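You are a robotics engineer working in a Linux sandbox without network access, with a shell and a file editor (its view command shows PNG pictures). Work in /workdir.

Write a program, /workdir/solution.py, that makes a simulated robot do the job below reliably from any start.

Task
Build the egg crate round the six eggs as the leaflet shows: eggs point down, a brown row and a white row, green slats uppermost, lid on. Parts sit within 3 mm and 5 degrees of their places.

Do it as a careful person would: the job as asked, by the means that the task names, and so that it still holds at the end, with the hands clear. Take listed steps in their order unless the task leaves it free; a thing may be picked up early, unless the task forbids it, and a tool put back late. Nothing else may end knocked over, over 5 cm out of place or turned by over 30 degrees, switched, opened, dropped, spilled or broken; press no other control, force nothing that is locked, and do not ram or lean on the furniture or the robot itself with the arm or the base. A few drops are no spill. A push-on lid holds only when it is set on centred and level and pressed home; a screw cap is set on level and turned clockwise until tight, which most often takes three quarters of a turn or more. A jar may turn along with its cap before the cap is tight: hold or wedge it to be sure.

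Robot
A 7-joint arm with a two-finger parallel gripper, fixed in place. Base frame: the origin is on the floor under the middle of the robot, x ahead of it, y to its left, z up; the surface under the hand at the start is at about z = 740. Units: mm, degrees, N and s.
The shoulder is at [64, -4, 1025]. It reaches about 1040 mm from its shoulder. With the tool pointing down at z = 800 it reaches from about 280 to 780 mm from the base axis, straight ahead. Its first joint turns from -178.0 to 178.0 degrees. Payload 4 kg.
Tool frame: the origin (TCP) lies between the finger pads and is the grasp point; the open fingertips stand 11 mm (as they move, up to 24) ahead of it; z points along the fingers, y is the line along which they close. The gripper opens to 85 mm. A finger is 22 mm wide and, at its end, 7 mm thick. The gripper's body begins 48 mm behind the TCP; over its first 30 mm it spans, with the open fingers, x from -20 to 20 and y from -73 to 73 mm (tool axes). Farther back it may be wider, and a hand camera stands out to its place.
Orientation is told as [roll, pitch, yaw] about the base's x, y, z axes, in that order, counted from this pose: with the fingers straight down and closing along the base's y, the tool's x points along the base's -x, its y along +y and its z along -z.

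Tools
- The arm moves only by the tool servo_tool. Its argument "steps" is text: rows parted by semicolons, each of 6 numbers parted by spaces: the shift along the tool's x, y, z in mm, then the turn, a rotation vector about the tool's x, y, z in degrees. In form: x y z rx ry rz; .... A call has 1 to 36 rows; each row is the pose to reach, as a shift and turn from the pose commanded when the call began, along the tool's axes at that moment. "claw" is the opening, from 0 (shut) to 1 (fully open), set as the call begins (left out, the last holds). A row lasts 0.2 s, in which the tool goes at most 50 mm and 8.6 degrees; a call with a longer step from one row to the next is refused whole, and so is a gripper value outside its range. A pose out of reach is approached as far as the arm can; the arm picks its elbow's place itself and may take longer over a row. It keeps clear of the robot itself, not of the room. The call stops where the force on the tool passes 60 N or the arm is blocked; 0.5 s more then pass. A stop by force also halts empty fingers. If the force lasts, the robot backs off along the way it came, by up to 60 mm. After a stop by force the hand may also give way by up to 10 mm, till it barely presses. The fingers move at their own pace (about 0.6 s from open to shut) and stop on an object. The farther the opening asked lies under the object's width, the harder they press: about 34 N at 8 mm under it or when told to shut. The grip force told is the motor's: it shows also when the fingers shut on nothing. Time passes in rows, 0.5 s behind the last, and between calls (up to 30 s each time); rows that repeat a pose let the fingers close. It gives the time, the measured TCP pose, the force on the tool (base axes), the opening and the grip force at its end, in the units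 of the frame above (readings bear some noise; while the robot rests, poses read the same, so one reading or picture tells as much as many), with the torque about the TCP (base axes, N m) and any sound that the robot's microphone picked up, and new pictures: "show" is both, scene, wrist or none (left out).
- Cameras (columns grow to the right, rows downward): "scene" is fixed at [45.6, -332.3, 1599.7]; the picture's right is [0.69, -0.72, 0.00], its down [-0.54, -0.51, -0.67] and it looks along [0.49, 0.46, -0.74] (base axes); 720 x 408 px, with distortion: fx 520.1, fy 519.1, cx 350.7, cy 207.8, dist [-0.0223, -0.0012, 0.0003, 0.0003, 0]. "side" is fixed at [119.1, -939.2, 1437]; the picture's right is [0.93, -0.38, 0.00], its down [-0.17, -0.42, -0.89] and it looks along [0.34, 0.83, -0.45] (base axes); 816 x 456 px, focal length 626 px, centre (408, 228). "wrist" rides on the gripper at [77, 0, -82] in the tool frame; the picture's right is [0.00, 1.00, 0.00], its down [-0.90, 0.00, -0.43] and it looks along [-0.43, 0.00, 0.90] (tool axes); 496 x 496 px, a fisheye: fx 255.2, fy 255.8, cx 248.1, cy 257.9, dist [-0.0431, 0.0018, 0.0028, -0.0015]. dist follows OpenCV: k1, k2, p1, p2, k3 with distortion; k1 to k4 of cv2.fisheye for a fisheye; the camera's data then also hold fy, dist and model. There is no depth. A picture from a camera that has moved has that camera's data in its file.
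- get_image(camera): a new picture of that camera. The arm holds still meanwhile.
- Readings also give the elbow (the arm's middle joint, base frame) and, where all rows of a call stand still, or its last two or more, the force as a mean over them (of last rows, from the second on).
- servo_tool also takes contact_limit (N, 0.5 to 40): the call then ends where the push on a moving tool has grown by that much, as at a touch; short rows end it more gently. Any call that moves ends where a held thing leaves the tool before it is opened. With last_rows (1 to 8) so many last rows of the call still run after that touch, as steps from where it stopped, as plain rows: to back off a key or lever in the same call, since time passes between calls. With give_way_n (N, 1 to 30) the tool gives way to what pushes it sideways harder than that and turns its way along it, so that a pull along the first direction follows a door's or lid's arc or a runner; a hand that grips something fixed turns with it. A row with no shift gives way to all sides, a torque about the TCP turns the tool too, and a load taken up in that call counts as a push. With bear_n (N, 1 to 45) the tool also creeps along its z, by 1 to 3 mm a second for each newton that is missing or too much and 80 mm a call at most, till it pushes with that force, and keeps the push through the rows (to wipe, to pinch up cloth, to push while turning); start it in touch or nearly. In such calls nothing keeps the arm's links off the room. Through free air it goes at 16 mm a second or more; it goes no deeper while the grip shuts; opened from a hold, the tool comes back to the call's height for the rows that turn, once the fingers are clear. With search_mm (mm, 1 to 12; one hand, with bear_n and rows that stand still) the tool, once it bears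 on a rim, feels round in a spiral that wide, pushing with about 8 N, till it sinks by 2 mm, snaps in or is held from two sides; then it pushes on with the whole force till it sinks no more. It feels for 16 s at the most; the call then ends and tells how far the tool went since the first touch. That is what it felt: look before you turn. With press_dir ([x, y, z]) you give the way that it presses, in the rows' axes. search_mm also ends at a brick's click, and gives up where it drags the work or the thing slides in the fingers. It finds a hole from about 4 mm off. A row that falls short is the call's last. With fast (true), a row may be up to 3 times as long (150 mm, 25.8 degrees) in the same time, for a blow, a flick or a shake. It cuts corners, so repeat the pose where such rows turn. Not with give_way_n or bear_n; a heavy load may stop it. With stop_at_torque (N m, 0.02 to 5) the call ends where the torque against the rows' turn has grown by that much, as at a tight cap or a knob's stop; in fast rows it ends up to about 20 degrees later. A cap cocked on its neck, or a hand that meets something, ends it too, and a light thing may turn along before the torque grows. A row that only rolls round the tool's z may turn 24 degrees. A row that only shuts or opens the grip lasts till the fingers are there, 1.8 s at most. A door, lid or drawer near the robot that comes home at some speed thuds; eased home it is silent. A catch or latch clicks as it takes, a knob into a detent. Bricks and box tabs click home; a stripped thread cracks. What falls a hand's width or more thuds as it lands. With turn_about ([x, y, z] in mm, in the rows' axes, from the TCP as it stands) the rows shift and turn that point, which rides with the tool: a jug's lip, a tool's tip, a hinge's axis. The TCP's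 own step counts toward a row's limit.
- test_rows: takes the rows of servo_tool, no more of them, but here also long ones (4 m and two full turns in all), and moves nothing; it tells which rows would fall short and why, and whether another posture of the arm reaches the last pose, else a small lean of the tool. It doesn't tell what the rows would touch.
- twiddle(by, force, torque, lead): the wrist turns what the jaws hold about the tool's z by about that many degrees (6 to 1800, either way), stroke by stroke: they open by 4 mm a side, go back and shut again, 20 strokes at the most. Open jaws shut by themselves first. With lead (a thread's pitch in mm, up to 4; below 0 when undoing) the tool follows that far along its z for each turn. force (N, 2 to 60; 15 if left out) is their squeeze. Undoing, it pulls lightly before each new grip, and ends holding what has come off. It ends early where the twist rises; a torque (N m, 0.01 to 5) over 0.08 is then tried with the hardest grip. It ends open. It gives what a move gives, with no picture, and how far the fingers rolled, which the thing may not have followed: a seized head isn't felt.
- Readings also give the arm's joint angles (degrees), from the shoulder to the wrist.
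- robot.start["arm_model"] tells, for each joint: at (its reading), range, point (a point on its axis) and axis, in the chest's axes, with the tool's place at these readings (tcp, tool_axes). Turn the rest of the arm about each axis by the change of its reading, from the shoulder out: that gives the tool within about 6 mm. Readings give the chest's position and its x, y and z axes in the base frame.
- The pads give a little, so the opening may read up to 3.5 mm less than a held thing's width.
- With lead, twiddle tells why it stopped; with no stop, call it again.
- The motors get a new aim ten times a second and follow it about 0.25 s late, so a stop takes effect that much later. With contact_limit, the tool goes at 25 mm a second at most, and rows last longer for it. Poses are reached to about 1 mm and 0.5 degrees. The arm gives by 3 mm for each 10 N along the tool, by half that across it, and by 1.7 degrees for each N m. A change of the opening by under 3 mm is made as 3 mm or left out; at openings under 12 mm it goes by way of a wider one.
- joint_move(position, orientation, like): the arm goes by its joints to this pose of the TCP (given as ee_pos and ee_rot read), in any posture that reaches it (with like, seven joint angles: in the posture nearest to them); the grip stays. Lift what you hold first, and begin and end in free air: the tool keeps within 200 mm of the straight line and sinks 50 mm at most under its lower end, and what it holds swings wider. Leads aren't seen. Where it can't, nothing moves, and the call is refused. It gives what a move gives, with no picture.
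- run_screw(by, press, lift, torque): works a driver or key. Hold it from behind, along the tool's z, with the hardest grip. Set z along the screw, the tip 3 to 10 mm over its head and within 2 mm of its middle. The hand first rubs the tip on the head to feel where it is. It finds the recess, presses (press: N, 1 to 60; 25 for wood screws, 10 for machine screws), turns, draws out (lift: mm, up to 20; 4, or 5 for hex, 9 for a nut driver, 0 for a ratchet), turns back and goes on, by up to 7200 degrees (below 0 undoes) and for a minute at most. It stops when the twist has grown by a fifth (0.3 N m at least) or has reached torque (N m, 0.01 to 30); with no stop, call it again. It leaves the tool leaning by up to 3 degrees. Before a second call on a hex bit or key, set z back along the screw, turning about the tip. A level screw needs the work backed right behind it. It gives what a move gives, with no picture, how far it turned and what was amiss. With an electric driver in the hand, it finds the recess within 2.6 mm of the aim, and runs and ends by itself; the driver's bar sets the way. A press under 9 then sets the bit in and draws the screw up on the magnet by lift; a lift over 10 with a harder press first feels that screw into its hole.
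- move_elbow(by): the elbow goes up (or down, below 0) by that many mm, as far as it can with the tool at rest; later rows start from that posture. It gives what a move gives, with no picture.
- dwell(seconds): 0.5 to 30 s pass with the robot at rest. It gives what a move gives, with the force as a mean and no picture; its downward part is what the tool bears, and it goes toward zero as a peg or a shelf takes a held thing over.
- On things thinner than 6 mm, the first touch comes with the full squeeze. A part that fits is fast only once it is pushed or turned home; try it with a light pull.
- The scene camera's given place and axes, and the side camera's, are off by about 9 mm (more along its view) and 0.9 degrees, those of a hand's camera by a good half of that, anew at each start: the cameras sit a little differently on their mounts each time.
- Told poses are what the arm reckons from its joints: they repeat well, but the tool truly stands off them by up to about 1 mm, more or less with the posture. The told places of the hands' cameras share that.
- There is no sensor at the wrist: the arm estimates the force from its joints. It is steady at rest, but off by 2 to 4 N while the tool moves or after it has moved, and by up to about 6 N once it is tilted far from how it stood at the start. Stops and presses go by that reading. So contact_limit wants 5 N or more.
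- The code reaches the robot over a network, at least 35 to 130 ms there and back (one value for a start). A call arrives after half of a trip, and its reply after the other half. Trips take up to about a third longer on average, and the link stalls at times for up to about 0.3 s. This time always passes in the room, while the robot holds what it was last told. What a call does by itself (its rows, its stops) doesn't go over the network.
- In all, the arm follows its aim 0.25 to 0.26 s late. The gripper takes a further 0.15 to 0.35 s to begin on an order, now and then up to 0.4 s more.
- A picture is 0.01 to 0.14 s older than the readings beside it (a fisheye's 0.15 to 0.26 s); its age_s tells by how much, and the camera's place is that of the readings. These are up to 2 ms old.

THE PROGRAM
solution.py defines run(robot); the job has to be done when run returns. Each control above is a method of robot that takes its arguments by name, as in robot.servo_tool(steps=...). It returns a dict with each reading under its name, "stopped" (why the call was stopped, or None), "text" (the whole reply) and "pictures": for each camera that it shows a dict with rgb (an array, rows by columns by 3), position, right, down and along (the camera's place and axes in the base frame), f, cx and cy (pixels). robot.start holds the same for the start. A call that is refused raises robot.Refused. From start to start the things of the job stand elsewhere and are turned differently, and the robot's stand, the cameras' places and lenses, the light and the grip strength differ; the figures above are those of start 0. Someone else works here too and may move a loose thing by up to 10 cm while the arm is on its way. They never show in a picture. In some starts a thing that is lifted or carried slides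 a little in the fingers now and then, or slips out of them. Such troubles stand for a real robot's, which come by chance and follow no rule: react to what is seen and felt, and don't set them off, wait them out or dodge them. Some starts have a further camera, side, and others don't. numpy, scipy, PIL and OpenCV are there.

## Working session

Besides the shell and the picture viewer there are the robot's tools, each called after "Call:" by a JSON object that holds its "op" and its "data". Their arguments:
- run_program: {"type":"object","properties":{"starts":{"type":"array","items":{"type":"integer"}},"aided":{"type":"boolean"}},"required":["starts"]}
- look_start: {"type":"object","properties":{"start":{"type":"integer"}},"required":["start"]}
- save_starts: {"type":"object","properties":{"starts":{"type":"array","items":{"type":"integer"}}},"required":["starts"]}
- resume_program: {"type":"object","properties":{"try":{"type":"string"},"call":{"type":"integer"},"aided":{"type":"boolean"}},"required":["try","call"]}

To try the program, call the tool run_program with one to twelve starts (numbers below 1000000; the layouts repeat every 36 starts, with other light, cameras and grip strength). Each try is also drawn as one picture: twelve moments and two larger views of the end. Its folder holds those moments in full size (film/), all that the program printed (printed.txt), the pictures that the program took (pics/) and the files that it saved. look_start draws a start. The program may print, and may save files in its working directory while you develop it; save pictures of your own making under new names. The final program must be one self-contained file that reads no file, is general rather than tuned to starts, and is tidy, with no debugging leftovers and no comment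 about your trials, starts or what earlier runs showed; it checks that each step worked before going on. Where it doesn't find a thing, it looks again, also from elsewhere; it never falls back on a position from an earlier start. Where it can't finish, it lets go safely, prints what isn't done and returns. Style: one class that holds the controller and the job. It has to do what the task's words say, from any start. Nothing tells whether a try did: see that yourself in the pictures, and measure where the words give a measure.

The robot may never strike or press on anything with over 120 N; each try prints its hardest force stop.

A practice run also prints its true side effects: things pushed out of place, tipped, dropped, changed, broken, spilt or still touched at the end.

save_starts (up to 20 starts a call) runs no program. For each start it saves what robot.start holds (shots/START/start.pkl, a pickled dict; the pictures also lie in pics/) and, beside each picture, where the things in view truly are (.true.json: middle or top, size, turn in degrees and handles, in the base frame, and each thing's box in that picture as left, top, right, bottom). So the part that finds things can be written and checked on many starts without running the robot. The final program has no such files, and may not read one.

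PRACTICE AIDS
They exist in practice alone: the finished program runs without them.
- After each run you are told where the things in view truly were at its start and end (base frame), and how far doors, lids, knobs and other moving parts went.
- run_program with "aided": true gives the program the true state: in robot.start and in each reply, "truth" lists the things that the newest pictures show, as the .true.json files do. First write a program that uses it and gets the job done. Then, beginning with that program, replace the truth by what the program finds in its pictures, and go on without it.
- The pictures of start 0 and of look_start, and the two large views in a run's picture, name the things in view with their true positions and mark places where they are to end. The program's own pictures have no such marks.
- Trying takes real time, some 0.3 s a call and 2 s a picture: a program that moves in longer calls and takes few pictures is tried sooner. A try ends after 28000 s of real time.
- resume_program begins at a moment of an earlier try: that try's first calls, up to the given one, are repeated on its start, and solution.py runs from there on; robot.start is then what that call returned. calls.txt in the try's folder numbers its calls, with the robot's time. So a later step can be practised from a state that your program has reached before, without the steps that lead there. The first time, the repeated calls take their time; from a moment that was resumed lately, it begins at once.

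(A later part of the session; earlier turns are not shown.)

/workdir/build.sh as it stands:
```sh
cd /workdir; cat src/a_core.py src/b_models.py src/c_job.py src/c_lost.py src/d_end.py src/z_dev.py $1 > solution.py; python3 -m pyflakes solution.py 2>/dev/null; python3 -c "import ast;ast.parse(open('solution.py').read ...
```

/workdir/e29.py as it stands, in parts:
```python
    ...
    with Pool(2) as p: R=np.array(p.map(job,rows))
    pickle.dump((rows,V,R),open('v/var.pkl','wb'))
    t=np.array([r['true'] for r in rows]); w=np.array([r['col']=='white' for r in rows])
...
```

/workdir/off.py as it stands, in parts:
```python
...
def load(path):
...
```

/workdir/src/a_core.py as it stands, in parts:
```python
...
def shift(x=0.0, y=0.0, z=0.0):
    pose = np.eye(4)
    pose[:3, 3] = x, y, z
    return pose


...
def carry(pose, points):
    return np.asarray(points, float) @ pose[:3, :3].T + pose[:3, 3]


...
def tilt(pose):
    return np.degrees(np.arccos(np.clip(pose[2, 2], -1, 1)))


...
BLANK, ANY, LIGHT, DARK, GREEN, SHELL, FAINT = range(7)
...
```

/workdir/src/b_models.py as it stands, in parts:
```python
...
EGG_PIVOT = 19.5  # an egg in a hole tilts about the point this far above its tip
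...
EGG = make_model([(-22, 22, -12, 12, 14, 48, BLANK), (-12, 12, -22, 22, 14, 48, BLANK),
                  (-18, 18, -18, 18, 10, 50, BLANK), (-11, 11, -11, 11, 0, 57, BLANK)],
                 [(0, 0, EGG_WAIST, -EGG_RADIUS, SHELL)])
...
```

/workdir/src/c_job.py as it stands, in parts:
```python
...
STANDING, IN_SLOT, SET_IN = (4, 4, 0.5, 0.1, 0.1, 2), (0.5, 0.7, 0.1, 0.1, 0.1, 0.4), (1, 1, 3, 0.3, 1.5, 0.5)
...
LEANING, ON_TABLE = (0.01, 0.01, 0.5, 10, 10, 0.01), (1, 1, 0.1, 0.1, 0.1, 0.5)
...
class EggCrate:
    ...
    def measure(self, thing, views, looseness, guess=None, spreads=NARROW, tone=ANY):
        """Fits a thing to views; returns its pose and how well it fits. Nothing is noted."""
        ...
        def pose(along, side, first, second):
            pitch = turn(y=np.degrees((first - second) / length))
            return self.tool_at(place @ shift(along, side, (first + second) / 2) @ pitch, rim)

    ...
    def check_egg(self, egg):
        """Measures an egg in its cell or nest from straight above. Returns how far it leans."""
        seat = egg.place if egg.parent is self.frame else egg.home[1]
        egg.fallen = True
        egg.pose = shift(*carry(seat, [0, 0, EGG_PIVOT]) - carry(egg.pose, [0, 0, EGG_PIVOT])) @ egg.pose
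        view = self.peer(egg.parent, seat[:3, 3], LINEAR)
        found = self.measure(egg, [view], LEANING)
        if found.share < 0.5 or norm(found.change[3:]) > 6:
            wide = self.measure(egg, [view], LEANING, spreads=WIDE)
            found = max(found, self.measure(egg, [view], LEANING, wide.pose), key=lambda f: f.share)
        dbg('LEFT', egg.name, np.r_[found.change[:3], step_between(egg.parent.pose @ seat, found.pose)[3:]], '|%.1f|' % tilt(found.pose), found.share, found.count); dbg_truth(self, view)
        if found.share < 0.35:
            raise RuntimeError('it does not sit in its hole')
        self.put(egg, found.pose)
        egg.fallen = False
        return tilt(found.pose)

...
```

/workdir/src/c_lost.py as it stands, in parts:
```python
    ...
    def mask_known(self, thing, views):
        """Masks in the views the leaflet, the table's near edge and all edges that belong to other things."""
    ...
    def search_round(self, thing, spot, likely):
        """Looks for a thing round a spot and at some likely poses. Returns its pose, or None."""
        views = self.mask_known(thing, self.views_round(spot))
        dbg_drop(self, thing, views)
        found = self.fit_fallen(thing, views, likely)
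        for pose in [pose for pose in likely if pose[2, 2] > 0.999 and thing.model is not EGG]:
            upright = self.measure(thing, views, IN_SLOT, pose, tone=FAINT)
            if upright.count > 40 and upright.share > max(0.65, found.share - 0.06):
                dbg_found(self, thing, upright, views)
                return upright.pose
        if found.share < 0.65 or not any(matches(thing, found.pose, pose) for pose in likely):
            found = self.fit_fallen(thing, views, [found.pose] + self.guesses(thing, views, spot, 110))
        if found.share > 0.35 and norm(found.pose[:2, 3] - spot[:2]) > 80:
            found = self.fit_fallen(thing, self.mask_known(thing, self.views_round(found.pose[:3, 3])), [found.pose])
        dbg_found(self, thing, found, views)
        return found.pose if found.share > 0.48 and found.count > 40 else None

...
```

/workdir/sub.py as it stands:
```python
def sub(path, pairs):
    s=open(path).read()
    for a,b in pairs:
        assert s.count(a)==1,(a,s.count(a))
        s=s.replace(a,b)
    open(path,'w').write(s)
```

```bash
cd /workdir; python3 - <<'E'
import pickle,numpy as np
rows,V,R=pickle.load(open('v/var.pkl','rb')); print('z free',np.percentile(R[:,5,2],[0,2,10,50,90,98,100]).round(2))
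from sub import sub
sub('src/c_lost.py',[('''        for pose in [pose for pose in likely if pose[2, 2] > 0.999 and thing.model is not EGG]:
            upright = self.measure(thing, views, IN_SLOT, pose, tone=FAINT)
''','''        for pose in [pose for pose in likely if tilt(pose) < 2]:
            upright = self.measure(thing, views, LEANING if thing.model is EGG else IN_SLOT, pose, tone=FAINT)
''')])
sub('src/c_job.py',[('''        egg.pose = shift(*carry(seat, [0, 0, EGG_PIVOT]) - carry(egg.pose, [0, 0, EGG_PIVOT])) @ egg.pose
''','''        rise = 6.5 * np.sin(np.radians(tilt(egg.pose))) ** 2
        egg.pose = shift(*carry(seat, [0, 0, EGG_PIVOT + rise]) - carry(egg.pose, [0, 0, EGG_PIVOT])) @ egg.pose
''')])
E
sh build.sh; python3 - <<'E'
from off import *
for p in ['029_start84/drop1','029_start84/drop3','029_start76/drop1','029_start76/drop2','029_start86/drop1','029_start86/drop2','029_start86/drop3']:
    j,th,views,tr=load('runs/'+p+'.pkl'); j.mask_known(th,views)
    st=[j.frame.pose@th.place,j.tray.pose@th.home[1]]
    fs=[j.measure(th,views,LEANING,s,tone=FAINT) for s in st]
    print(p,[(round(float(f.share),2),f.count,round(tilt(f.pose)),f.change[2].round(1)) for f in fs])
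E
for s in 89 90; do n=$(grep -n "CAUGHT" runs/029_start$s/dbg.txt | head -1 | cut -d: -f1); sed -n "$((n-22)),$((n+6))p" runs/029_start$s/dbg.txt | grep -v '^move' | cut -c1-150; echo; done
```

```text
z free [-2.88 -1.42 -0.56  0.33  1.31  2.05  2.61]
029_start84/drop1 [(0.14, 118, 11, np.float64(-0.0)), (0.01, 48, 1, np.float64(0.0))]
029_start84/drop3 [(0.35, 103, 20, np.float64(-0.1)), (0.02, 37, 0, np.float64(-0.0))]
029_start76/drop1 [(0.0, 0, 0, np.float64(0.0)), (0.98, 136, 6, np.float64(0.5))]
029_start76/drop2 [(0.0, 0, 0, np.float64(0.0)), (0.91, 137, 8, np.float64(0.1))]
029_start86/drop1 [(0.35, 23, 2, np.float64(0.0)), (0.79, 146, 13, np.float64(0.3))]
029_start86/drop2 [(0.53, 104, 16, np.float64(0.1)), (0.11, 40, 2, np.float64(0.0))]
029_start86/drop3 [(0.52, 24, 6, np.float64(0.1)), (0.97, 143, 5, np.float64(-0.3))]
   IN long slat 1.3 59.7 33.5 t0; long divider -0.0 -0.2 20.5 t0; cross divider -27.9 0.4 20.5 t0; cross divider 28.1 0.2 20.5 t0; brown egg -55.7 -28
===== long plain slat 520.4
GRIP long plain slat (15, 0, 0)
  fit 135 view 81 long rack [ 0.31  0.11 -0.33  0.01  0.    0.11] share 0.84/618
  fit 136 view 81 long plain slat [ 0.18 -0.08 -0.   -0.    0.   -0.04] share 1.00/122
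gripped long plain slat 6.1 31.4 [ 0.25  0.17  0.25 -0.13 -0.1   0.13]
  TRUTH long slat off [-0.61  0.78 -1.45] tilt 1 w 6.1 t 531.4
  fit 137 view 82 long plain slat [ 0.68 -0.23 -0.   -0.   -0.01 -0.11] share 0.87/89
  TRUTH long slat off [-1.05  0.59 -0.93] tilt 0 w 6.1 t 535.1
  fit 138 view 83 frame [-0.07  0.22  0.1   0.02 -0.01 -0.16] share 0.86/248
END long plain slat -0.2
  TRUTH long slat off [-0.37  0.05 -1.13] tilt 0 w 6.1 t 536.4
  fit 139 view 84 frame [-0.34  0.18  0.07  0.02 -0.01  0.08] share 0.86/234
END long plain slat -0.0
STOPPED stopped in row 8: the force on the tool changed by as much as was asked; the commanded pose now lies on the row's line, as far along as the to
down [-0.99 -0.12 48.27 -0.1  -0.21  0.07] [-0.8, -0.2, 4.2]
CAUGHT long plain slat 48.27
STOPPED stopped in row 11: the force on the tool changed by as much as was asked; the commanded pose now lies on the row's line, as far along as the t
down [ 1.57  0.46 29.18 -0.   -0.1   0.05] [0.1, 1.9, 3.1]
CAUGHT long plain slat 29.18
down [-0.79 -0.52 28.41  0.09  0.2  -0.08] [-1.8, -0.6, 14.9]
CAUGHT long plain slat 28.41
TROUBLE long plain slat it does not go down 577.2 [565.7, 218.7, 824.0]

   IN long divider 1.1 0.5 22.1 t0; cross divider -27.0 -0.1 22.1 t0; cross divider 28.2 0.0 22.1 t0; brown egg -55.6 -27.9 37.1 t0; brown egg 57.0 -2
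===== long plain slat 385.2
GRIP long plain slat (15, 0, 0)
  fit 120 view 70 long rack [-1.04  0.56  0.4   0.04  0.01 -0.47] share 0.87/844
  fit 121 view 70 long plain slat [ 0.05 -0.02  0.    0.    0.   -0.01] share 0.94/122
gripped long plain slat 6.0 33.5 [-0.07 -0.39  0.02 -0.13 -0.    0.12]
  TRUTH long slat off [0.03 0.1  0.41] tilt 0 w 6.0 t 400.1
  fit 122 view 71 long plain slat [ 0.55  0.26  0.02  0.01  0.   -0.02] share 0.80/89
  TRUTH long slat off [ 0.27 -0.47  0.57] tilt 0 w 6.0 t 404.3
  fit 123 view 72 frame [-0.21  0.16  0.22 -0.02  0.    0.04] share 0.87/299
END long plain slat 0.1
  TRUTH long slat off [ 0.17 -0.57  0.77] tilt 0 w 6.0 t 405.6
  fit 124 view 73 frame [-0.05 -0.36 -0.14 -0.01 -0.03 -0.05] share 0.84/257
END long plain slat -0.1
STOPPED stopped in row 10: the force on the tool changed by as much as was asked; the commanded pose now lies on the row's line, as far along as the t
down [-0.83  0.15 47.33  0.3   0.1  -0.08] [2.1, 1.7, -0.6]
CAUGHT long plain slat 47.33
down [-1.28  0.71 27.27 -0.18  0.5   0.06] [-0.6, -1.5, 5.6]
CAUGHT long plain slat 27.27
down [-1.21  0.25 27.18 -0.28  0.6   0.08] [-0.8, -0.8, 6.8]
CAUGHT long plain slat 27.18
TROUBLE long plain slat it does not go down 446.1 [683.5, 219.6, 821.4]
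   after long slat [684.0, 224.0, 801.0] -95.0 21
```

```bash
cd /workdir; ls; wc -l src/*.py solution.py; cat build.sh
```

```text
base.py
build.sh
cal0.npy
cal0b.npy
cal1.py
cal2.py
cam.py
dev.py
e1.py
e10.py
e11.py
e12.py
e13.py
e14.py
e15.py
e16.py
e17.py
e18.py
e19.py
e2.py
e20.py
e21.py
e22.py
e23.py
e24.py
e25.py
e26.py
e27.py
e28.py
e29.py
e3.py
e30.py
e31.py
e4.py
e5.py
e6.py
e7.py
e8.py
e9.py
egst.py
m0.npy
mont.py
off.py
ov.py
pics
r1.py
r2.py
r3.py
r4.py
raw.py
runs
shots
solution.py
src
src_bak1
src_bak2
src_bak3
src_bak4
src_bak5
src_bak6
src_bak7
src_bak8
st.sh
start0
sub.py
t1.py
t10.py
t11.py
t2.py
t3.py
t4.py
t5.py
t6.py
t7.py
t8.py
t9.py
tab.py
u1.py
u2.py
u3.py
u4.py
u5.py
u6.py
u7.py
u8.py
v
x1.py
x10.py
x11.py
x2.py
x3.py
x4.py
x5.py
x6.py
x7.py
x8.py
x9.py
   415 src/a_core.py
   211 src/b_models.py
   816 src/c_job.py
   280 src/c_lost.py
    76 src/d_end.py
    56 src/z_dev.py
  1854 solution.py
  3708 total
cd /workdir; cat src/a_core.py src/b_models.py src/c_job.py src/c_lost.py src/d_end.py src/z_dev.py $1 > solution.py; python3 -m pyflakes solution.py 2>/dev/null; python3 -c "import ast;ast.parse(open('solution.py').read())"
```

```bash
cd /workdir; cat src/a_core.py
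```

```text
"""Builds the egg crate: dividers, eggs, plain slats, green slats, lid.

Everything is found with the hand camera, by fitting the edges of box models
to its pictures. Lengths are in mm, angles in degrees, poses are 4 x 4 matrices.
"""
from contextlib import suppress
from functools import lru_cache
from itertools import chain, product
from types import SimpleNamespace as Record

import cv2
import numpy as np
from numpy.linalg import inv
from scipy.optimize import least_squares
from scipy.spatial.transform import Rotation

# ---------------------------------------------------------------- poses


def shift(x=0.0, y=0.0, z=0.0):
    pose = np.eye(4)
    pose[:3, 3] = x, y, z
    return pose


def turn(x=0.0, y=0.0, z=0.0):
    """The pose of a rotation vector."""
    pose = np.eye(4)
    pose[:3, :3] = cv2.Rodrigues(np.radians([float(x), float(y), float(z)]))[0]
    return pose


def step_pose(six):
    return shift(*six[:3]) @ turn(*six[3:])


def step_between(a, b):
    """The shift and rotation vector, in a's axes, that lead from a to b."""
    d = inv(a) @ b
    return np.r_[d[:3, 3], Rotation.from_matrix(d[:3, :3]).as_rotvec(degrees=True)]


def rows_between(a, b, length, angle):
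    """Poses that lead from a to b in equal steps of this length and angle at most."""
    step = step_between(a, b)
    count = int(np.ceil(max(norm(step[:3]) / length, norm(step[3:]) / angle, 1)))
    return [a @ step_pose(step * i / count) for i in range(1, count + 1)]


def carry(pose, points):
    return np.asarray(points, float) @ pose[:3, :3].T + pose[:3, 3]


def heading(pose):
    return np.degrees(np.arctan2(pose[1, 0], pose[0, 0]))


def tilt(pose):
    return np.degrees(np.arccos(np.clip(pose[2, 2], -1, 1)))


def wrap(angle, period=360.0):
    return (angle + period / 2) % period - period / 2


def norm(vectors):
    return np.linalg.norm(vectors, axis=-1)


def apart(points, distance, count):
    """The first few of the points that lie this far from each other."""
    chosen = []
    while len(points) and len(chosen) < count:
        chosen.append(points[0])
        points = points[norm(points - points[0]) > distance]
    return chosen


# ---------------------------------------------------------------- models

# How the top of a box looks against what lies beside it. BLANK has no edges;
# SHELL differs in hue above all, FAINT in hue or in brightness.
BLANK, ANY, LIGHT, DARK, GREEN, SHELL, FAINT = range(7)


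def mirrored(rows, axes=(0, 1)):
    """Boxes (x0, x1, y0, y1, z0, z1, tone) together with their mirror images."""
    rows = [list(row) for row in rows]
    for axis in axes:
        i = 2 * axis
        rows += [r[:i] + [-r[i + 1], -r[i]] + r[i + 2:] for r in rows if r[i] != -r[i + 1]]
    return rows


def make_model(rows, rings=(), spacing=4.0):
    """Points on the outer edges of a set of boxes and on rings (x, y, z, radius, tone).

    Each point has its tangent, the level direction away from the face that it
    bounds (out) and that face's tone. A ring bounds a hole, or with a negative
    radius a disc.
    """
    rows = np.array(rows, float).reshape(-1, 7)
    low, high = rows[:, 0:6:2], rows[:, 1:6:2]
    axes = np.eye(3)
    found = []
    for lo, hi, tone in zip(low, high, rows[:, 6]):
        for a, s, t in product(range(3), (-1, 1), (-1, 1)):
            b, c = ((1, 2), (0, 2), (0, 1))[a]
            length = hi[a] - lo[a]
            if tone == BLANK or length < 3:
                continue
            n = max(2, round(length / spacing))
            p = np.tile(lo, (n, 1))
            p[:, a] += length * (np.arange(n) + 0.5) / n
            p[:, b], p[:, c] = (lo, hi)[s > 0][b], (lo, hi)[t > 0][c]
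            for i, j in ((1, 1), (1, -1), (-1, 1)):
                probe = (p + 0.2 * (i * s * axes[b] + j * t * axes[c]))[:, None]
                p = p[~((probe > low - 0.01) & (probe < high + 0.01)).all(2).any(1)]
            top = c == 2 and t > 0
            found += [np.r_[q, axes[a], s * axes[b], t * axes[c], tone if top else ANY, top] for q in p]
    for x, y, z, radius, tone in rings:
        n = max(10, round(2 * np.pi * abs(radius) / spacing))
        for angle in 2 * np.pi * np.arange(n) / n:
            r = np.array([np.cos(angle), np.sin(angle), 0])
            found.append(np.r_[[x, y, z] + radius * r, -r[1], r[0], 0, -r, axes[2], tone, True])
    found = np.array(found).reshape(-1, 14)
    return Record(low=low, high=high, points=found[:, 0:3], tangent=found[:, 3:6], out=found[:, 6:9],
                  up=found[:, 9:12], tone=found[:, 12].astype(int), top=found[:, 13] > 0)


def some_edges(model, keep):
    return Record(**{k: v if k in ('low', 'high') else v[keep] for k, v in vars(model).items()})


def toned(model, tone):
    """The model with this tone on all edges but those of eggs."""
    return Record(**{**vars(model), 'tone': np.where(model.tone == SHELL, SHELL, tone)})


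def joined(members):
    """One model made of several (model, pose), which are turned by right angles only."""
    moved = []
    for model, pose in members:
        corners = carry(pose, model.low), carry(pose, model.high)
        axes = {name: getattr(model, name) @ pose[:3, :3].T for name in ('tangent', 'out', 'up')}
        moved.append({**vars(model), **axes, 'points': carry(pose, model.points),
                      'low': np.minimum(*corners), 'high': np.maximum(*corners)})
    return Record(**{name: np.concatenate([m[name] for m in moved]) for name in moved[0]})


def tipped(model, pose, tone):
    """The edges of a model at this pose that bound it as seen from above."""
    out, up = model.out @ pose[:3, :3].T, model.up @ pose[:3, :3].T
    out, up = (np.where(out[:, 2:] > up[:, 2:], a, b) for a, b in ((up, out), (out, up)))
    points = carry(pose, model.points)
    points[:, 2] = 3 * np.round(points[:, 2] / 3)
    return Record(points=points, out=out, top=(up[:, 2] > 0.3) & (out[:, 2] < 0.3), tone=np.full(len(out), tone))


def bulk(model):
    """The box round a model."""
    return Record(low=model.low.min(0, keepdims=True), high=model.high.max(0, keepdims=True))


def corners(model):
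    return np.concatenate([np.where(upper, model.high, model.low) for upper in product((False, True), repeat=3)])


def meet(first, second, pose):
    """Whether two models run into each other, with the second at this pose in the first."""
    for model, other, placed in (first, second, pose), (second, first, inv(pose)):
        points = carry(placed, np.r_[other.points, corners(other)])
        points = points[((points > model.low.min(0)) & (points < model.high.max(0))).all(1)][:, None]
        if ((points > model.low) & (points < model.high)).all(2).any():
            return True
    return False


def hidden(points, eye, solids):
    """Which points are hidden from the eye by the solids, given as (model, pose)."""
    out = np.zeros(len(points), bool)
    for model, pose in solids:
        back = inv(pose)
        start = carry(back, points)[:, None]
        ray = carry(back, eye) - start + 1e-9
        a, b = (model.low - start) / ray, (model.high - start) / ray
        enter, leave = np.minimum(a, b).max(2), np.maximum(a, b).min(2)
        out |= ((enter < leave) & (leave > 0) & (enter < 1)).any(1)
    return out


# ---------------------------------------------------------------- pictures


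def project(view, points):
    """Pixels of points given in the fisheye camera's axes."""
    r = np.hypot(points[..., 0], points[..., 1]) + 1e-9
    t = np.arctan2(r, points[..., 2])
    k, s = view.dist, t * t
    bent = t * (1 + s * (k[0] + s * (k[1] + s * (k[2] + s * k[3]))))
    return points[..., :2] * (bent / r)[..., None] * view.focal + view.centre


def table_points(view, camera, height, every):
    """Where the rays through every so many pixels meet the table."""
    pixels = np.moveaxis(np.indices(view.mask.shape)[::-1, ::every, ::every], 0, -1) + (every - 1) / 2
    flat = cv2.fisheye.undistortPoints((pixels - view.centre) / view.focal, np.eye(3), view.dist)
    rays = np.dstack([flat, np.ones(flat.shape[:2])]) @ camera[:3, :3].T
    return camera[:3, 3] + rays * (height - camera[2, 3]) / np.minimum(rays[..., 2:], -0.01)


def sample(image, pixels):
    return cv2.remap(image, pixels.astype(np.float32), None, cv2.INTER_LINEAR)


def in_lens(view, pixels, margin):
    size = np.array(view.mask.shape[::-1])
    return norm(pixels - size / 2) < size.min() / 2 - margin


def in_picture(view, pixels, margin=6):
    """Which pixels lie in the lens's circle and are not masked."""
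    column, row = (np.clip(pixels[..., i] + 0.5, 0, n - 1).astype(int) for i, n in enumerate(view.mask.shape[::-1]))
    return in_lens(view, pixels, margin) & (view.mask[row, column] > 0)


def contrast(change, mean, tone):
    """The strength of an edge, from the colour change toward a face of this tone and the mean colour."""
    level = mean.mean(-1) + 15
    light = change.mean(-1) / level
    share = change / (mean + 15)
    green = share[..., 1] - share[..., 0]
    either = np.sqrt(light ** 2 + green ** 2)
    if tone == GREEN:
        return np.maximum(1.5 * green, 0.3 * either * (light > 0))
    if tone in (SHELL, FAINT):
        hue = np.sqrt((0.5 * light) ** 2 + (3 * green) ** 2 + (share[..., 2] - share[..., 1]) ** 2)
        return hue if tone == SHELL else np.maximum(hue, either)
    return either if tone == ANY else either * ((light > 0) == (tone == LIGHT))


def edge_tracks(view, model, in_camera, solids, reach):
    """For the model's visible edge points, the edge strength along a short track across the edge."""
    points = carry(in_camera, model.points)
    pixels = project(view, points)
    along = project(view, carry(in_camera, model.points + 0.1 * model.tangent)) - pixels
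    scale = norm(along)
    along /= scale[:, None] + 1e-9
    across = along[:, ::-1] * [1, -1]
    outward = project(view, carry(in_camera, model.points + 0.1 * model.out)) - pixels
    across *= np.where((across * outward).sum(1) > 0, -1, 1)[:, None]
    lifted = carry(in_camera, model.points + 0.15 * (model.out + model.up))
    keep = in_picture(view, pixels, reach + 3) & (scale > 0.03 * view.focal[0] / norm(points))
    keep[keep] = ~hidden(lifted[keep], np.zeros(3), [(model, in_camera)] + solids)
    index = np.flatnonzero(keep)
    offsets = np.arange(-reach - 1, reach + 1.1, 0.5)
    strength = np.zeros((len(index), len(offsets) - 2))
    if len(index):
        track = pixels[index, None] + offsets[:, None] * across[index, None]
        colour = sum(sample(view.image, track + s * along[index, None]) for s in (-1, 0, 1)) / 3
        change, mean = colour[:, 2:] - colour[:, :-2], (colour[:, 2:] + colour[:, :-2]) / 2
        mean = (mean + mean.mean(1, keepdims=True)) / 2
        for tone in set(model.tone[index]):
            rows = model.tone[index] == tone
            strength[rows] = contrast(change[rows], mean[rows], tone)
    return Record(view=view, index=index, points=model.points[index], pixels=pixels[index],
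                  across=across[index], offsets=offsets[1:-1], strength=strength)


def best_edges(tracks, spread):
    """For each track the offset of the likeliest edge, and how much it is to be trusted."""
    s = tracks.strength
    mid, left, right = s[:, 1:-1], s[:, :-2], s[:, 2:]
    offsets = tracks.offsets[1:-1]
    peak = (mid >= left) & (mid > right)
    merit = peak * np.tanh(mid / 0.25) * np.exp(-0.5 * (offsets / spread) ** 2)
    rows, best = np.arange(len(s)), merit.argmax(1)
    a, b, c = left[rows, best], mid[rows, best], right[rows, best]
    offset = offsets[best] + 0.25 * (a - c) / np.minimum(a - 2 * b + c, -1e-9) * peak[rows, best]
    return offset, np.clip((b - 0.025) / 0.08, 0, 1) * peak[rows, best]


def fit(scene, looseness, spreads=(3, 2, 1.5, 1, 1)):
    """Fits numbers so that model edges lie on picture edges.

    scene(numbers) lists (view, model, pose in the camera, solids in the camera);
    looseness says how far each number may be expected to lie from zero. Returns
    the numbers, the share of the visible edge points that found an edge, and
    their count.
    """
    looseness = np.array(looseness, float)
    numbers = np.zeros(len(looseness))
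    for spread in spreads:
        tracks = [edge_tracks(*entry, reach=int(2 * spread + 1)) for entry in scene(numbers)]
        edges = [best_edges(t, spread) for t in tracks]
        target, trust = (np.concatenate(column) for column in zip(*edges))

        def offsets(x):
            return np.concatenate([((project(t.view, carry(entry[2], t.points)) - t.pixels) * t.across).sum(1)
                                   for t, entry in zip(tracks, scene(x))])

        slope = np.array([offsets(numbers + 0.01 * e) / 0.01 for e in np.eye(len(numbers))]).T
        change = np.zeros(len(numbers))
        for scale in (1.0, 0.6, 0.4, 0.4):
            weight = trust / (1 + ((target - slope @ change) / (scale * spread)) ** 2) ** 2
            normal = (slope.T * weight) @ slope + np.diag(looseness ** -2)
            change = np.linalg.solve(normal, (slope.T * weight) @ target - numbers / looseness ** 2)
        numbers = numbers + change
    hits = trust * (np.abs(target - slope @ change) < 0.8)
    return Record(numbers=numbers, share=hits.sum() / max(len(hits), 1), count=len(hits))


def end_offset(views, part, in_camera):
    """How much farther along its length a held part lies than its pose says, by the end under the camera."""
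    half, side, top = part.model.high.max(0)
    offsets = np.arange(-14, 14.05, 0.1)
    middle, run = np.linspace(1 - side, side - 1, 5), np.linspace(1, 4, 7)

    def edge(view, along, across, step):
        points = np.stack(np.broadcast_arrays(offsets[:, None] - half + along, across, top), -1)
        a, b = (sample(view.image, project(view, carry(in_camera, points + s * np.array(step)))) for s in (1, -1))
        return np.tanh(contrast(a - b, (a + b) / 2, FAINT) / 0.25).mean(1)

    # Across the top there is an edge at the end and at a slat's ear; the side edges go no farther than the end.
    marks = [(1, 0, middle, (0.6, 0, 0)), (0 if part.notched else 0.7, EAR, middle, (0.6, 0, 0))]
    marks += [(0.25 * way, way * run, y, (0, 0.8, 0)) for way in (1, -1) for y in (side, -side)]
    score = np.mean([sum(weight * edge(view, *mark) for weight, *mark in marks) for view in views], 0)
    return offsets[(score - 0.004 * abs(offsets)).argmax()]


def search(shots, models, guess, span, swing, cell):
    """Slides and turns models over the table; returns the best score and pose of each.

    shots lists (view, camera pose, solids that hide the table in it). The
    pictures are laid flat at each height at which a model has top edges.
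    """
    half = int(span / cell) + 1
    radius = max(norm(model.points[:, :2]).max() for model in models)
    margin = int(radius / cell) + 2
    line = np.arange(-half - margin, half + margin + 1) * cell
    grid = np.stack(np.meshgrid(guess[0, 3] + line, guess[1, 3] + line, [0.0], indexing='ij'), -1)[:, :, 0]
    layers, maps = {}, {}

    def layer(height):
        if height not in layers:
            layers[height] = []
            points = grid + [0, 0, guess[2, 3] + height]
            for view, camera, solids in shots:
                local = carry(inv(camera), points)
                pixels = project(view, local)
                flat = cv2.GaussianBlur(sample(view.image, pixels), (0, 0), 0.6)
                coarse = points[::4, ::4]
                free = ~hidden(coarse.reshape(-1, 3), camera[:3, 3], solids).reshape(coarse.shape[:2])
                free = np.kron(free, np.ones((4, 4), bool))[:len(line), :len(line)]
                clear = cv2.erode((in_picture(view, pixels) & free).astype(np.uint8), None)
                weight = clear * (norm(local) / 300) ** -4
                layers[height].append((flat, np.gradient(flat, axis=(0, 1)), weight.astype(np.float32)))
        return layers[height]

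    def evidence(height, sector, tone):
        if (height, sector, tone) not in maps:
            angle = sector * np.pi / 8
            total, weights = 0, 1e-6
            for flat, (dx, dy), weight in layer(height):
                change = -np.float32(np.cos(angle)) * dx - np.float32(np.sin(angle)) * dy
                sideways = np.float32(np.sin(angle)) * dx - np.float32(np.cos(angle)) * dy
                strength = contrast(change, flat, tone) - 0.7 * contrast(sideways, flat, FAINT if tone == FAINT else ANY)
                total = total + weight * np.tanh(np.maximum(strength, 0) / 0.12)
                weights = weights + weight
            mean = (total / weights).astype(np.float32)
            maps[height, sector, tone] = mean - cv2.blur(mean, (15, 15))
        return maps[height, sector, tone]

    def best_shift(model, yaw):
        spin = turn(z=heading(guess) + yaw)
        cells = np.rint(carry(spin, model.points)[:, :2] / cell).astype(int) + margin
        out = carry(spin, model.out)
        sectors = np.rint(np.arctan2(out[:, 1], out[:, 0]) * 8 / np.pi).astype(int) % 16
        score = np.zeros((size, size), np.float32)
        for (i, j), height, sector, tone in zip(cells, model.points[:, 2], sectors, model.tone):
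            score += evidence(height, sector, tone)[i:i + size, j:j + size]
        i, j = np.unravel_index(score.argmax(), score.shape)
        place = guess[:3, 3] + [(i - half) * cell, (j - half) * cell, 0]
        return Record(score=score[i, j] / len(cells), pose=shift(*place) @ spin)

    size = 2 * half + 1
    step = np.degrees(1.5 * cell / radius)
    yaws = step * np.arange(-(swing // step), swing // step + 1)
    most = 300 if len(models) == 1 else 60
    models = [some_edges(model, np.flatnonzero(model.top)[::max(1, model.top.sum() // most)]) for model in models]
    return [max((best_shift(model, yaw) for yaw in yaws), key=lambda found: found.score) for model in models]


def tint(colours):
    logs = np.log(colours + 10)
    return logs - logs.mean(-1, keepdims=True)


def egg_likeness(shots, points, colour):
    """For points in space, how much the pictures show a blob of an egg's size and this colour there."""
    around = np.radians(np.arange(0, 360, 20))
    ring = np.stack([np.cos(around), np.sin(around)], -1)
    total, weights = 0, 1e-6
    for view, camera, solids in shots:
        local = carry(inv(camera), points)
        pixels, scale = project(view, local), view.focal[0] / norm(local)
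        image = cv2.GaussianBlur(view.image, (0, 0), 1)
        inner, outer = (sample(image, pixels[:, None] + r * scale[:, None, None] * ring) for r in (15, 31))
        alike = np.exp(-(norm(tint(inner) - tint(colour)) / 0.2) ** 2)
        marks = alike * np.tanh(contrast(inner - outer, (inner + outer) / 2, SHELL) / 0.25)
        weight = in_lens(view, pixels, 20) * ~hidden(points, camera[:3, 3], solids) * scale ** 2
        total, weights = total + weight * (marks.mean(1) - marks.std(1) / 2), weights + weight
    return total / (weights + 0.1)
```

```bash
cd /workdir; cat src/b_models.py
```

```text
# ---------------------------------------------------------------- the kit
# Each thing's origin lies in the middle of its underside, x along its length.

TABLE, TABLE_DEPTH = 740.0, 555.0  # its height, and how far it extends in front of the leaflet at least
GROOVE, FLOOR, LID_SEAT, POST_TOP, PEG_TOP = 6.0, 18.0, 79.5, 79.7, 93.0
CELLS = [(x, y) for y in (-28, 28) for x in (-56, 0, 56)]
PEGS = [(x, y) for x in (-90.5, 90.5) for y in (-62.5, 62.5)]
NESTS = [(x, y) for x in (-76, 0, 76) for y in (-38, 38)]
RACK_FLOOR, RACK_PITCH = 8.0, 44.0
EGG_FOOT, EGG_RADIUS, EGG_MIDDLE, EGG_WAIST, EGG_HEIGHT = 8.0, 21.5, 28.0, 33.0, 56.5
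EGG_PIVOT = 19.5  # an egg in a hole tilts about the point this far above its tip
SLAT_HEIGHT, EAR, LID_THICKNESS, HANDLE_TOP = 30.0, 15.0, 8.0, 32.0
ACROSS = turn(z=-90)

FRAME = make_model(mirrored([
    (-98, 98, -70, 70, 0, GROOVE, ANY),
    (-98, 98, 56, 70, GROOVE, FLOOR, LIGHT), (84, 98, -56, 56, GROOVE, FLOOR, LIGHT),
    (-25.7, 25.7, 2.3, 56, GROOVE, FLOOR, LIGHT), (30.3, 84, 2.3, 56, GROOVE, FLOOR, LIGHT),
    (83, 98, 55, 70, FLOOR, POST_TOP, ANY), (78, 83, 63.5, 70, FLOOR, POST_TOP, ANY),
    (91.5, 98, 50, 55, FLOOR, POST_TOP, ANY), (78, 84.5, 50, 55, FLOOR, POST_TOP, ANY),
    (78, 83, 55, 56.5, FLOOR, POST_TOP, ANY), (87.5, 93.5, 59.5, 65.5, POST_TOP, PEG_TOP, BLANK),
]), [(x, y, FLOOR, 15, LIGHT) for x, y in CELLS])

LID = make_model([(-102, 102, -74, 74, 0, LID_THICKNESS, ANY), (-45, 45, -8, 8, LID_THICKNESS, 27, GREEN),
                  (-42, 42, -5, 5, 27, HANDLE_TOP, BLANK)], [(x, y, LID_THICKNESS, 3.2, LIGHT) for x, y in PEGS])

TRAY = make_model([(-104, 104, -64, 64, 0, FLOOR, ANY)], [(x, y, FLOOR, 15, LIGHT) for x, y in NESTS])

EGG = make_model([(-22, 22, -12, 12, 14, 48, BLANK), (-12, 12, -22, 22, 14, 48, BLANK),
                  (-18, 18, -18, 18, 10, 50, BLANK), (-11, 11, -11, 11, 0, 57, BLANK)],
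                 [(0, 0, EGG_WAIST, -EGG_RADIUS, SHELL)])

# The leaflet leans back from its lower edge, which is all that is looked for; steps stand in for the rest.
LEAFLET = make_model([(-217, 217, 0, 1, -1, 0, LIGHT)]
                     + [(-230, 230, y + 0.5, 150, 0, 1.73 * (y + 15), BLANK) for y in range(0, 150, 15)])

LONG_DIVIDER = make_model(mirrored([(-83, 83, -2, 2, 0, 14, LIGHT), (-25.5, 25.5, -2, 2, 14, 28, LIGHT),
                                    (30.5, 83, -2, 2, 14, 28, LIGHT)]), spacing=2)

CROSS_DIVIDER = make_model(mirrored([(-55, 55, -2, 2, 14, 28, LIGHT), (2.5, 55, -2, 2, 0, 14, LIGHT)]), spacing=2)


def slat_model(length, tone):
    ear = length / 2 - EAR
    return make_model(mirrored([(-ear, ear, -3, 3, 4, 26, tone), (ear, length / 2, -3, 3, 0, SLAT_HEIGHT, tone)]),
                      spacing=2)


def rack_model(length, slots):
    """A rack; its origin lies under the first slot, and the others follow along y."""
    half, end = length / 2, RACK_PITCH * (slots - 1) + 14
    pegs = [(half - 18, half, y - 9.5, y + 9.5, RACK_FLOOR, 20, BLANK) for y in RACK_PITCH * np.arange(slots)]
    return make_model(mirrored([(-half, half, -14, end, 0, RACK_FLOOR, DARK), (half, half + 2, -14, end, 0, 21, BLANK),
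                                (half + 2, half + 8.3, -14, end, 0, 20.4, DARK)] + pegs, (0,)))


def rack_slot(number):
    return shift(0, RACK_PITCH * number, RACK_FLOOR)


@lru_cache(None)
def egg_shell():
    """Points all over an egg that stands on its point, and their normals."""
    up, around = (np.ravel(a) for a in np.meshgrid(np.radians(range(-90, 91, 3)), np.radians(range(0, 360, 4))))
    sphere = np.stack([np.cos(up) * np.cos(around), np.cos(up) * np.sin(around), np.sin(up)], -1)
    axes = np.where(up[:, None] > 0, [EGG_RADIUS, EGG_RADIUS, EGG_HEIGHT - EGG_WAIST], [EGG_RADIUS, EGG_RADIUS, EGG_WAIST])
    return sphere * axes + [0, 0, EGG_WAIST], sphere / axes / norm(sphere / axes)[:, None]


def egg_outline(eye):
    """The outline of an egg, seen from an eye given in the egg's axes."""
    points, normals = egg_shell()
    sight = [0, 0, EGG_WAIST] - eye
    sideways = np.linalg.svd([sight])[2][1:]
    around = np.radians(np.arange(0, 360, 6))
    flat = (points - eye) @ sideways.T / ((points - eye) @ sight)[:, None]
    outermost = (flat @ [np.cos(around), np.sin(around)]).argmax(0)
    points, normals = points[outermost], normals[outermost]
    tangent = np.cross(normals, eye - points)
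    low = np.array([(-19, -7, 28), (-7, -19, 28), (-14, -14, 26), (-11, -11, 15), (-6, -6, 5)], float)
    high = np.array([(19, 7, 38), (7, 19, 38), (14, 14, 39), (11, 11, 47), (6, 6, 53)], float)
    return Record(low=low, high=high, points=points, tangent=tangent / norm(tangent)[:, None], out=normals,
                  up=0 * normals, tone=np.full(len(points), SHELL), top=np.ones(len(points), bool))


# ---------------------------------------------------------------- the robot

DOWN = np.diag([-1.0, 1.0, -1.0, 1.0])
SHOULDER = np.array([60.0, 0.0, 1025.0])
UPPER_ARM, FOREARM, WRIST_TO_TCP = 420.8, 314.3, 309.0
FULL_OPENING = 85.0
FOLDED, REACH = 280.0, 724.0  # the least and the most from the shoulder to the wrist
TRAVEL_HEIGHT, HIGH = 150.0, 220.0  # at the second, a part on end is clear of everything
APPROACH = 25.0


def tip_length(opening):
    """How far the fingertips stand ahead of the TCP."""
    return np.sqrt(57.15 ** 2 - (opening / 2 - 5.2) ** 2) - 33.15


@lru_cache(None)
def hand_model(opening):
    """The fingers, the gripper's body and the camera, in the tool's axes."""
    w, tip = opening / 2, tip_length(opening)
    return make_model(mirrored([
        (-11.5, 11.5, w, w + 8, tip - 40, tip + 0.5, ANY), (-14.5, 14.5, w, w + 15, tip - 50, tip - 9, ANY),
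        (-20, 20, 0, w + 30, -50, tip - 42, ANY), (-20, 20, 0, 64 + w / 4, -80, -36, ANY),
        (-40, 40, -45, 45, -160, -80, ANY), (40, 100, -25, 25, -160, -100, ANY)], (1,)), spacing=8)


def stretch(tool):
    """The distance from the shoulder to the wrist, with the tool at this pose."""
    return norm(carry(tool, [0, 0, -WRIST_TO_TCP]) - SHOULDER)


def within_reach(tool):
    """The pose, moved toward the robot or away from it as far as is needed to reach it."""
    x, y, z = carry(tool, [0, 0, -WRIST_TO_TCP]) - SHOULDER
    radius = np.sqrt(max(np.clip(stretch(tool), FOLDED, REACH) ** 2 - z ** 2, 0))
    return shift(*turn(z=bearing(tool))[:3, 0] * (radius - np.hypot(x, y))) @ tool


def tool_yaw(tool):
    return np.degrees(np.arctan2(-tool[0, 1], tool[1, 1]))


def bearing(tool):
    x, y, _ = carry(tool, [0, 0, -WRIST_TO_TCP]) - SHOULDER
    return np.degrees(np.arctan2(y, x))


def wrist_roll(tool):
    """About where the last joint stands; it cannot pass from one end of this range to the other."""
    return wrap(tool_yaw(tool) - bearing(tool) + 180)


def strain(tool):
    """How near the arm comes to a limit with the tool at this pose and the elbow up; 1 is at the limit."""
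    length = stretch(tool)
    if tool[2, 2] > -0.45 or not FOLDED < length < REACH:
        return np.inf
    slope = np.arccos((carry(tool, [0, 0, -WRIST_TO_TCP]) - SHOULDER)[2] / length)
    slope += np.arccos((length ** 2 + FOREARM ** 2 - UPPER_ARM ** 2) / (2 * length * FOREARM))
    wrist = inv(turn(z=bearing(tool)) @ turn(y=np.degrees(slope))) @ tool @ turn(z=180)
    twist, bend, roll = Rotation.from_matrix(wrist[:3, :3]).as_euler('ZYZ', degrees=True)
    return max(abs(length - 510) / 210, abs(twist) / 100, abs(bend - 59) / 49, abs(roll) / 160,
               abs(wrist_roll(tool)) / 140, abs(roll + wrist_roll(tool)) / 120, (1 + tool[2, 2]) / 0.55)


def grip_pose(along, height, lean, opening):
    """The tool in a thing's axes, with its fingertips at this place; it leans toward the thing's +x."""
    return shift(along, 0, height) @ DOWN @ turn(y=lean) @ shift(z=-tip_length(opening))




# ---------------------------------------------------------------- fallen things


def turned(thing, pose, rotation):
    """The pose of a thing, turned about its middle."""
    middle = shift(z=EGG_MIDDLE if thing.model is EGG else thing.pivot)
    return pose @ middle @ rotation @ inv(middle)


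def tilted_about_y(pose):
    """The same pose of an egg, with its y axis level."""
    x, y, z = pose[:3, 2]
    return shift(*pose[:3, 3]) @ turn(z=np.degrees(np.arctan2(y, x))) @ turn(y=np.degrees(np.arctan2(np.hypot(x, y), z)))


def matches(thing, pose, goal):
    """Whether a thing at this pose stands as at the goal, either way round. An egg may lean in its hole."""
    half, most = (0, 55) if thing.model is EGG else (thing.model.high[:, 0].max(), 18)
    ends = np.array([(-half, 0, thing.pivot), (half, 0, thing.pivot)])
    off = min(norm(carry(pose, ends) - carry(goal, order)).max() for order in (ends, ends[::-1]))
    return off < 4.5 and tilt(pose) < most


def part_grips(part):
    """All grips on a slat or divider, by its faces or by its edges, in its own axes."""
    grips = []
    places = [along for along in (-42, -12, 12, 42) if abs(along) < part.model.high[:, 0].max() - 27]
    for side, facing, lean, along in product(range(0, 360, 90), (0, 180), range(-45, 46, 15), places):
        by_edges = side % 180 > 0
        width = 2 * (part.top - part.pivot) if by_edges else part.width
        depths = (9, 5, part.width / 2) if by_edges else (6, 0, -5)
        corner = 11 * np.sign(lean) * np.cos(np.radians(lean)), 11 * np.sin(np.radians(abs(lean)))
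        for (shallow, depth), (tight, room) in product(enumerate(depths), enumerate((18, 9))):
            tool = (shift(along, 0, part.pivot) @ turn(x=side) @ turn(z=facing)
                    @ grip_pose(-corner[0], corner[1] - depth, lean, width))
            grips.append(Record(tool=tool, width=width, opening=width + room, by_edges=by_edges, free=None,
                                drawback=0.15 * shallow + 0.3 * tight + abs(along) / 150))
    return grips


def egg_grips(pose):
    """All grips with level fingers on an egg at this pose, in its own axes. Those square to its axis are best."""
    grips = []
    shell = egg_shell()[0]
    for yaw, lean in product(range(0, 360, 15), range(-60, 61, 10)):
        axes = inv(pose) @ turn(z=heading(pose @ turn(z=90)) + yaw) @ DOWN @ turn(y=lean)
        axes[:3, 3] = 0
        across = shell @ axes[:3, 1]
        middle, width = (shell[across.argmax()] + shell[across.argmin()]) / 2, np.ptp(across)
        for (shallow, depth), (tight, room) in product(enumerate((10, 4)), enumerate((16, 8))):
            tool = shift(*middle) @ axes @ shift(z=depth - tip_length(width))
            grips.append(Record(tool=tool, width=width, opening=width + room, by_edges=False, free=None,
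                                drawback=0.15 * shallow + 0.3 * tight + (width - 2 * EGG_RADIUS) / 10))
    return grips
```

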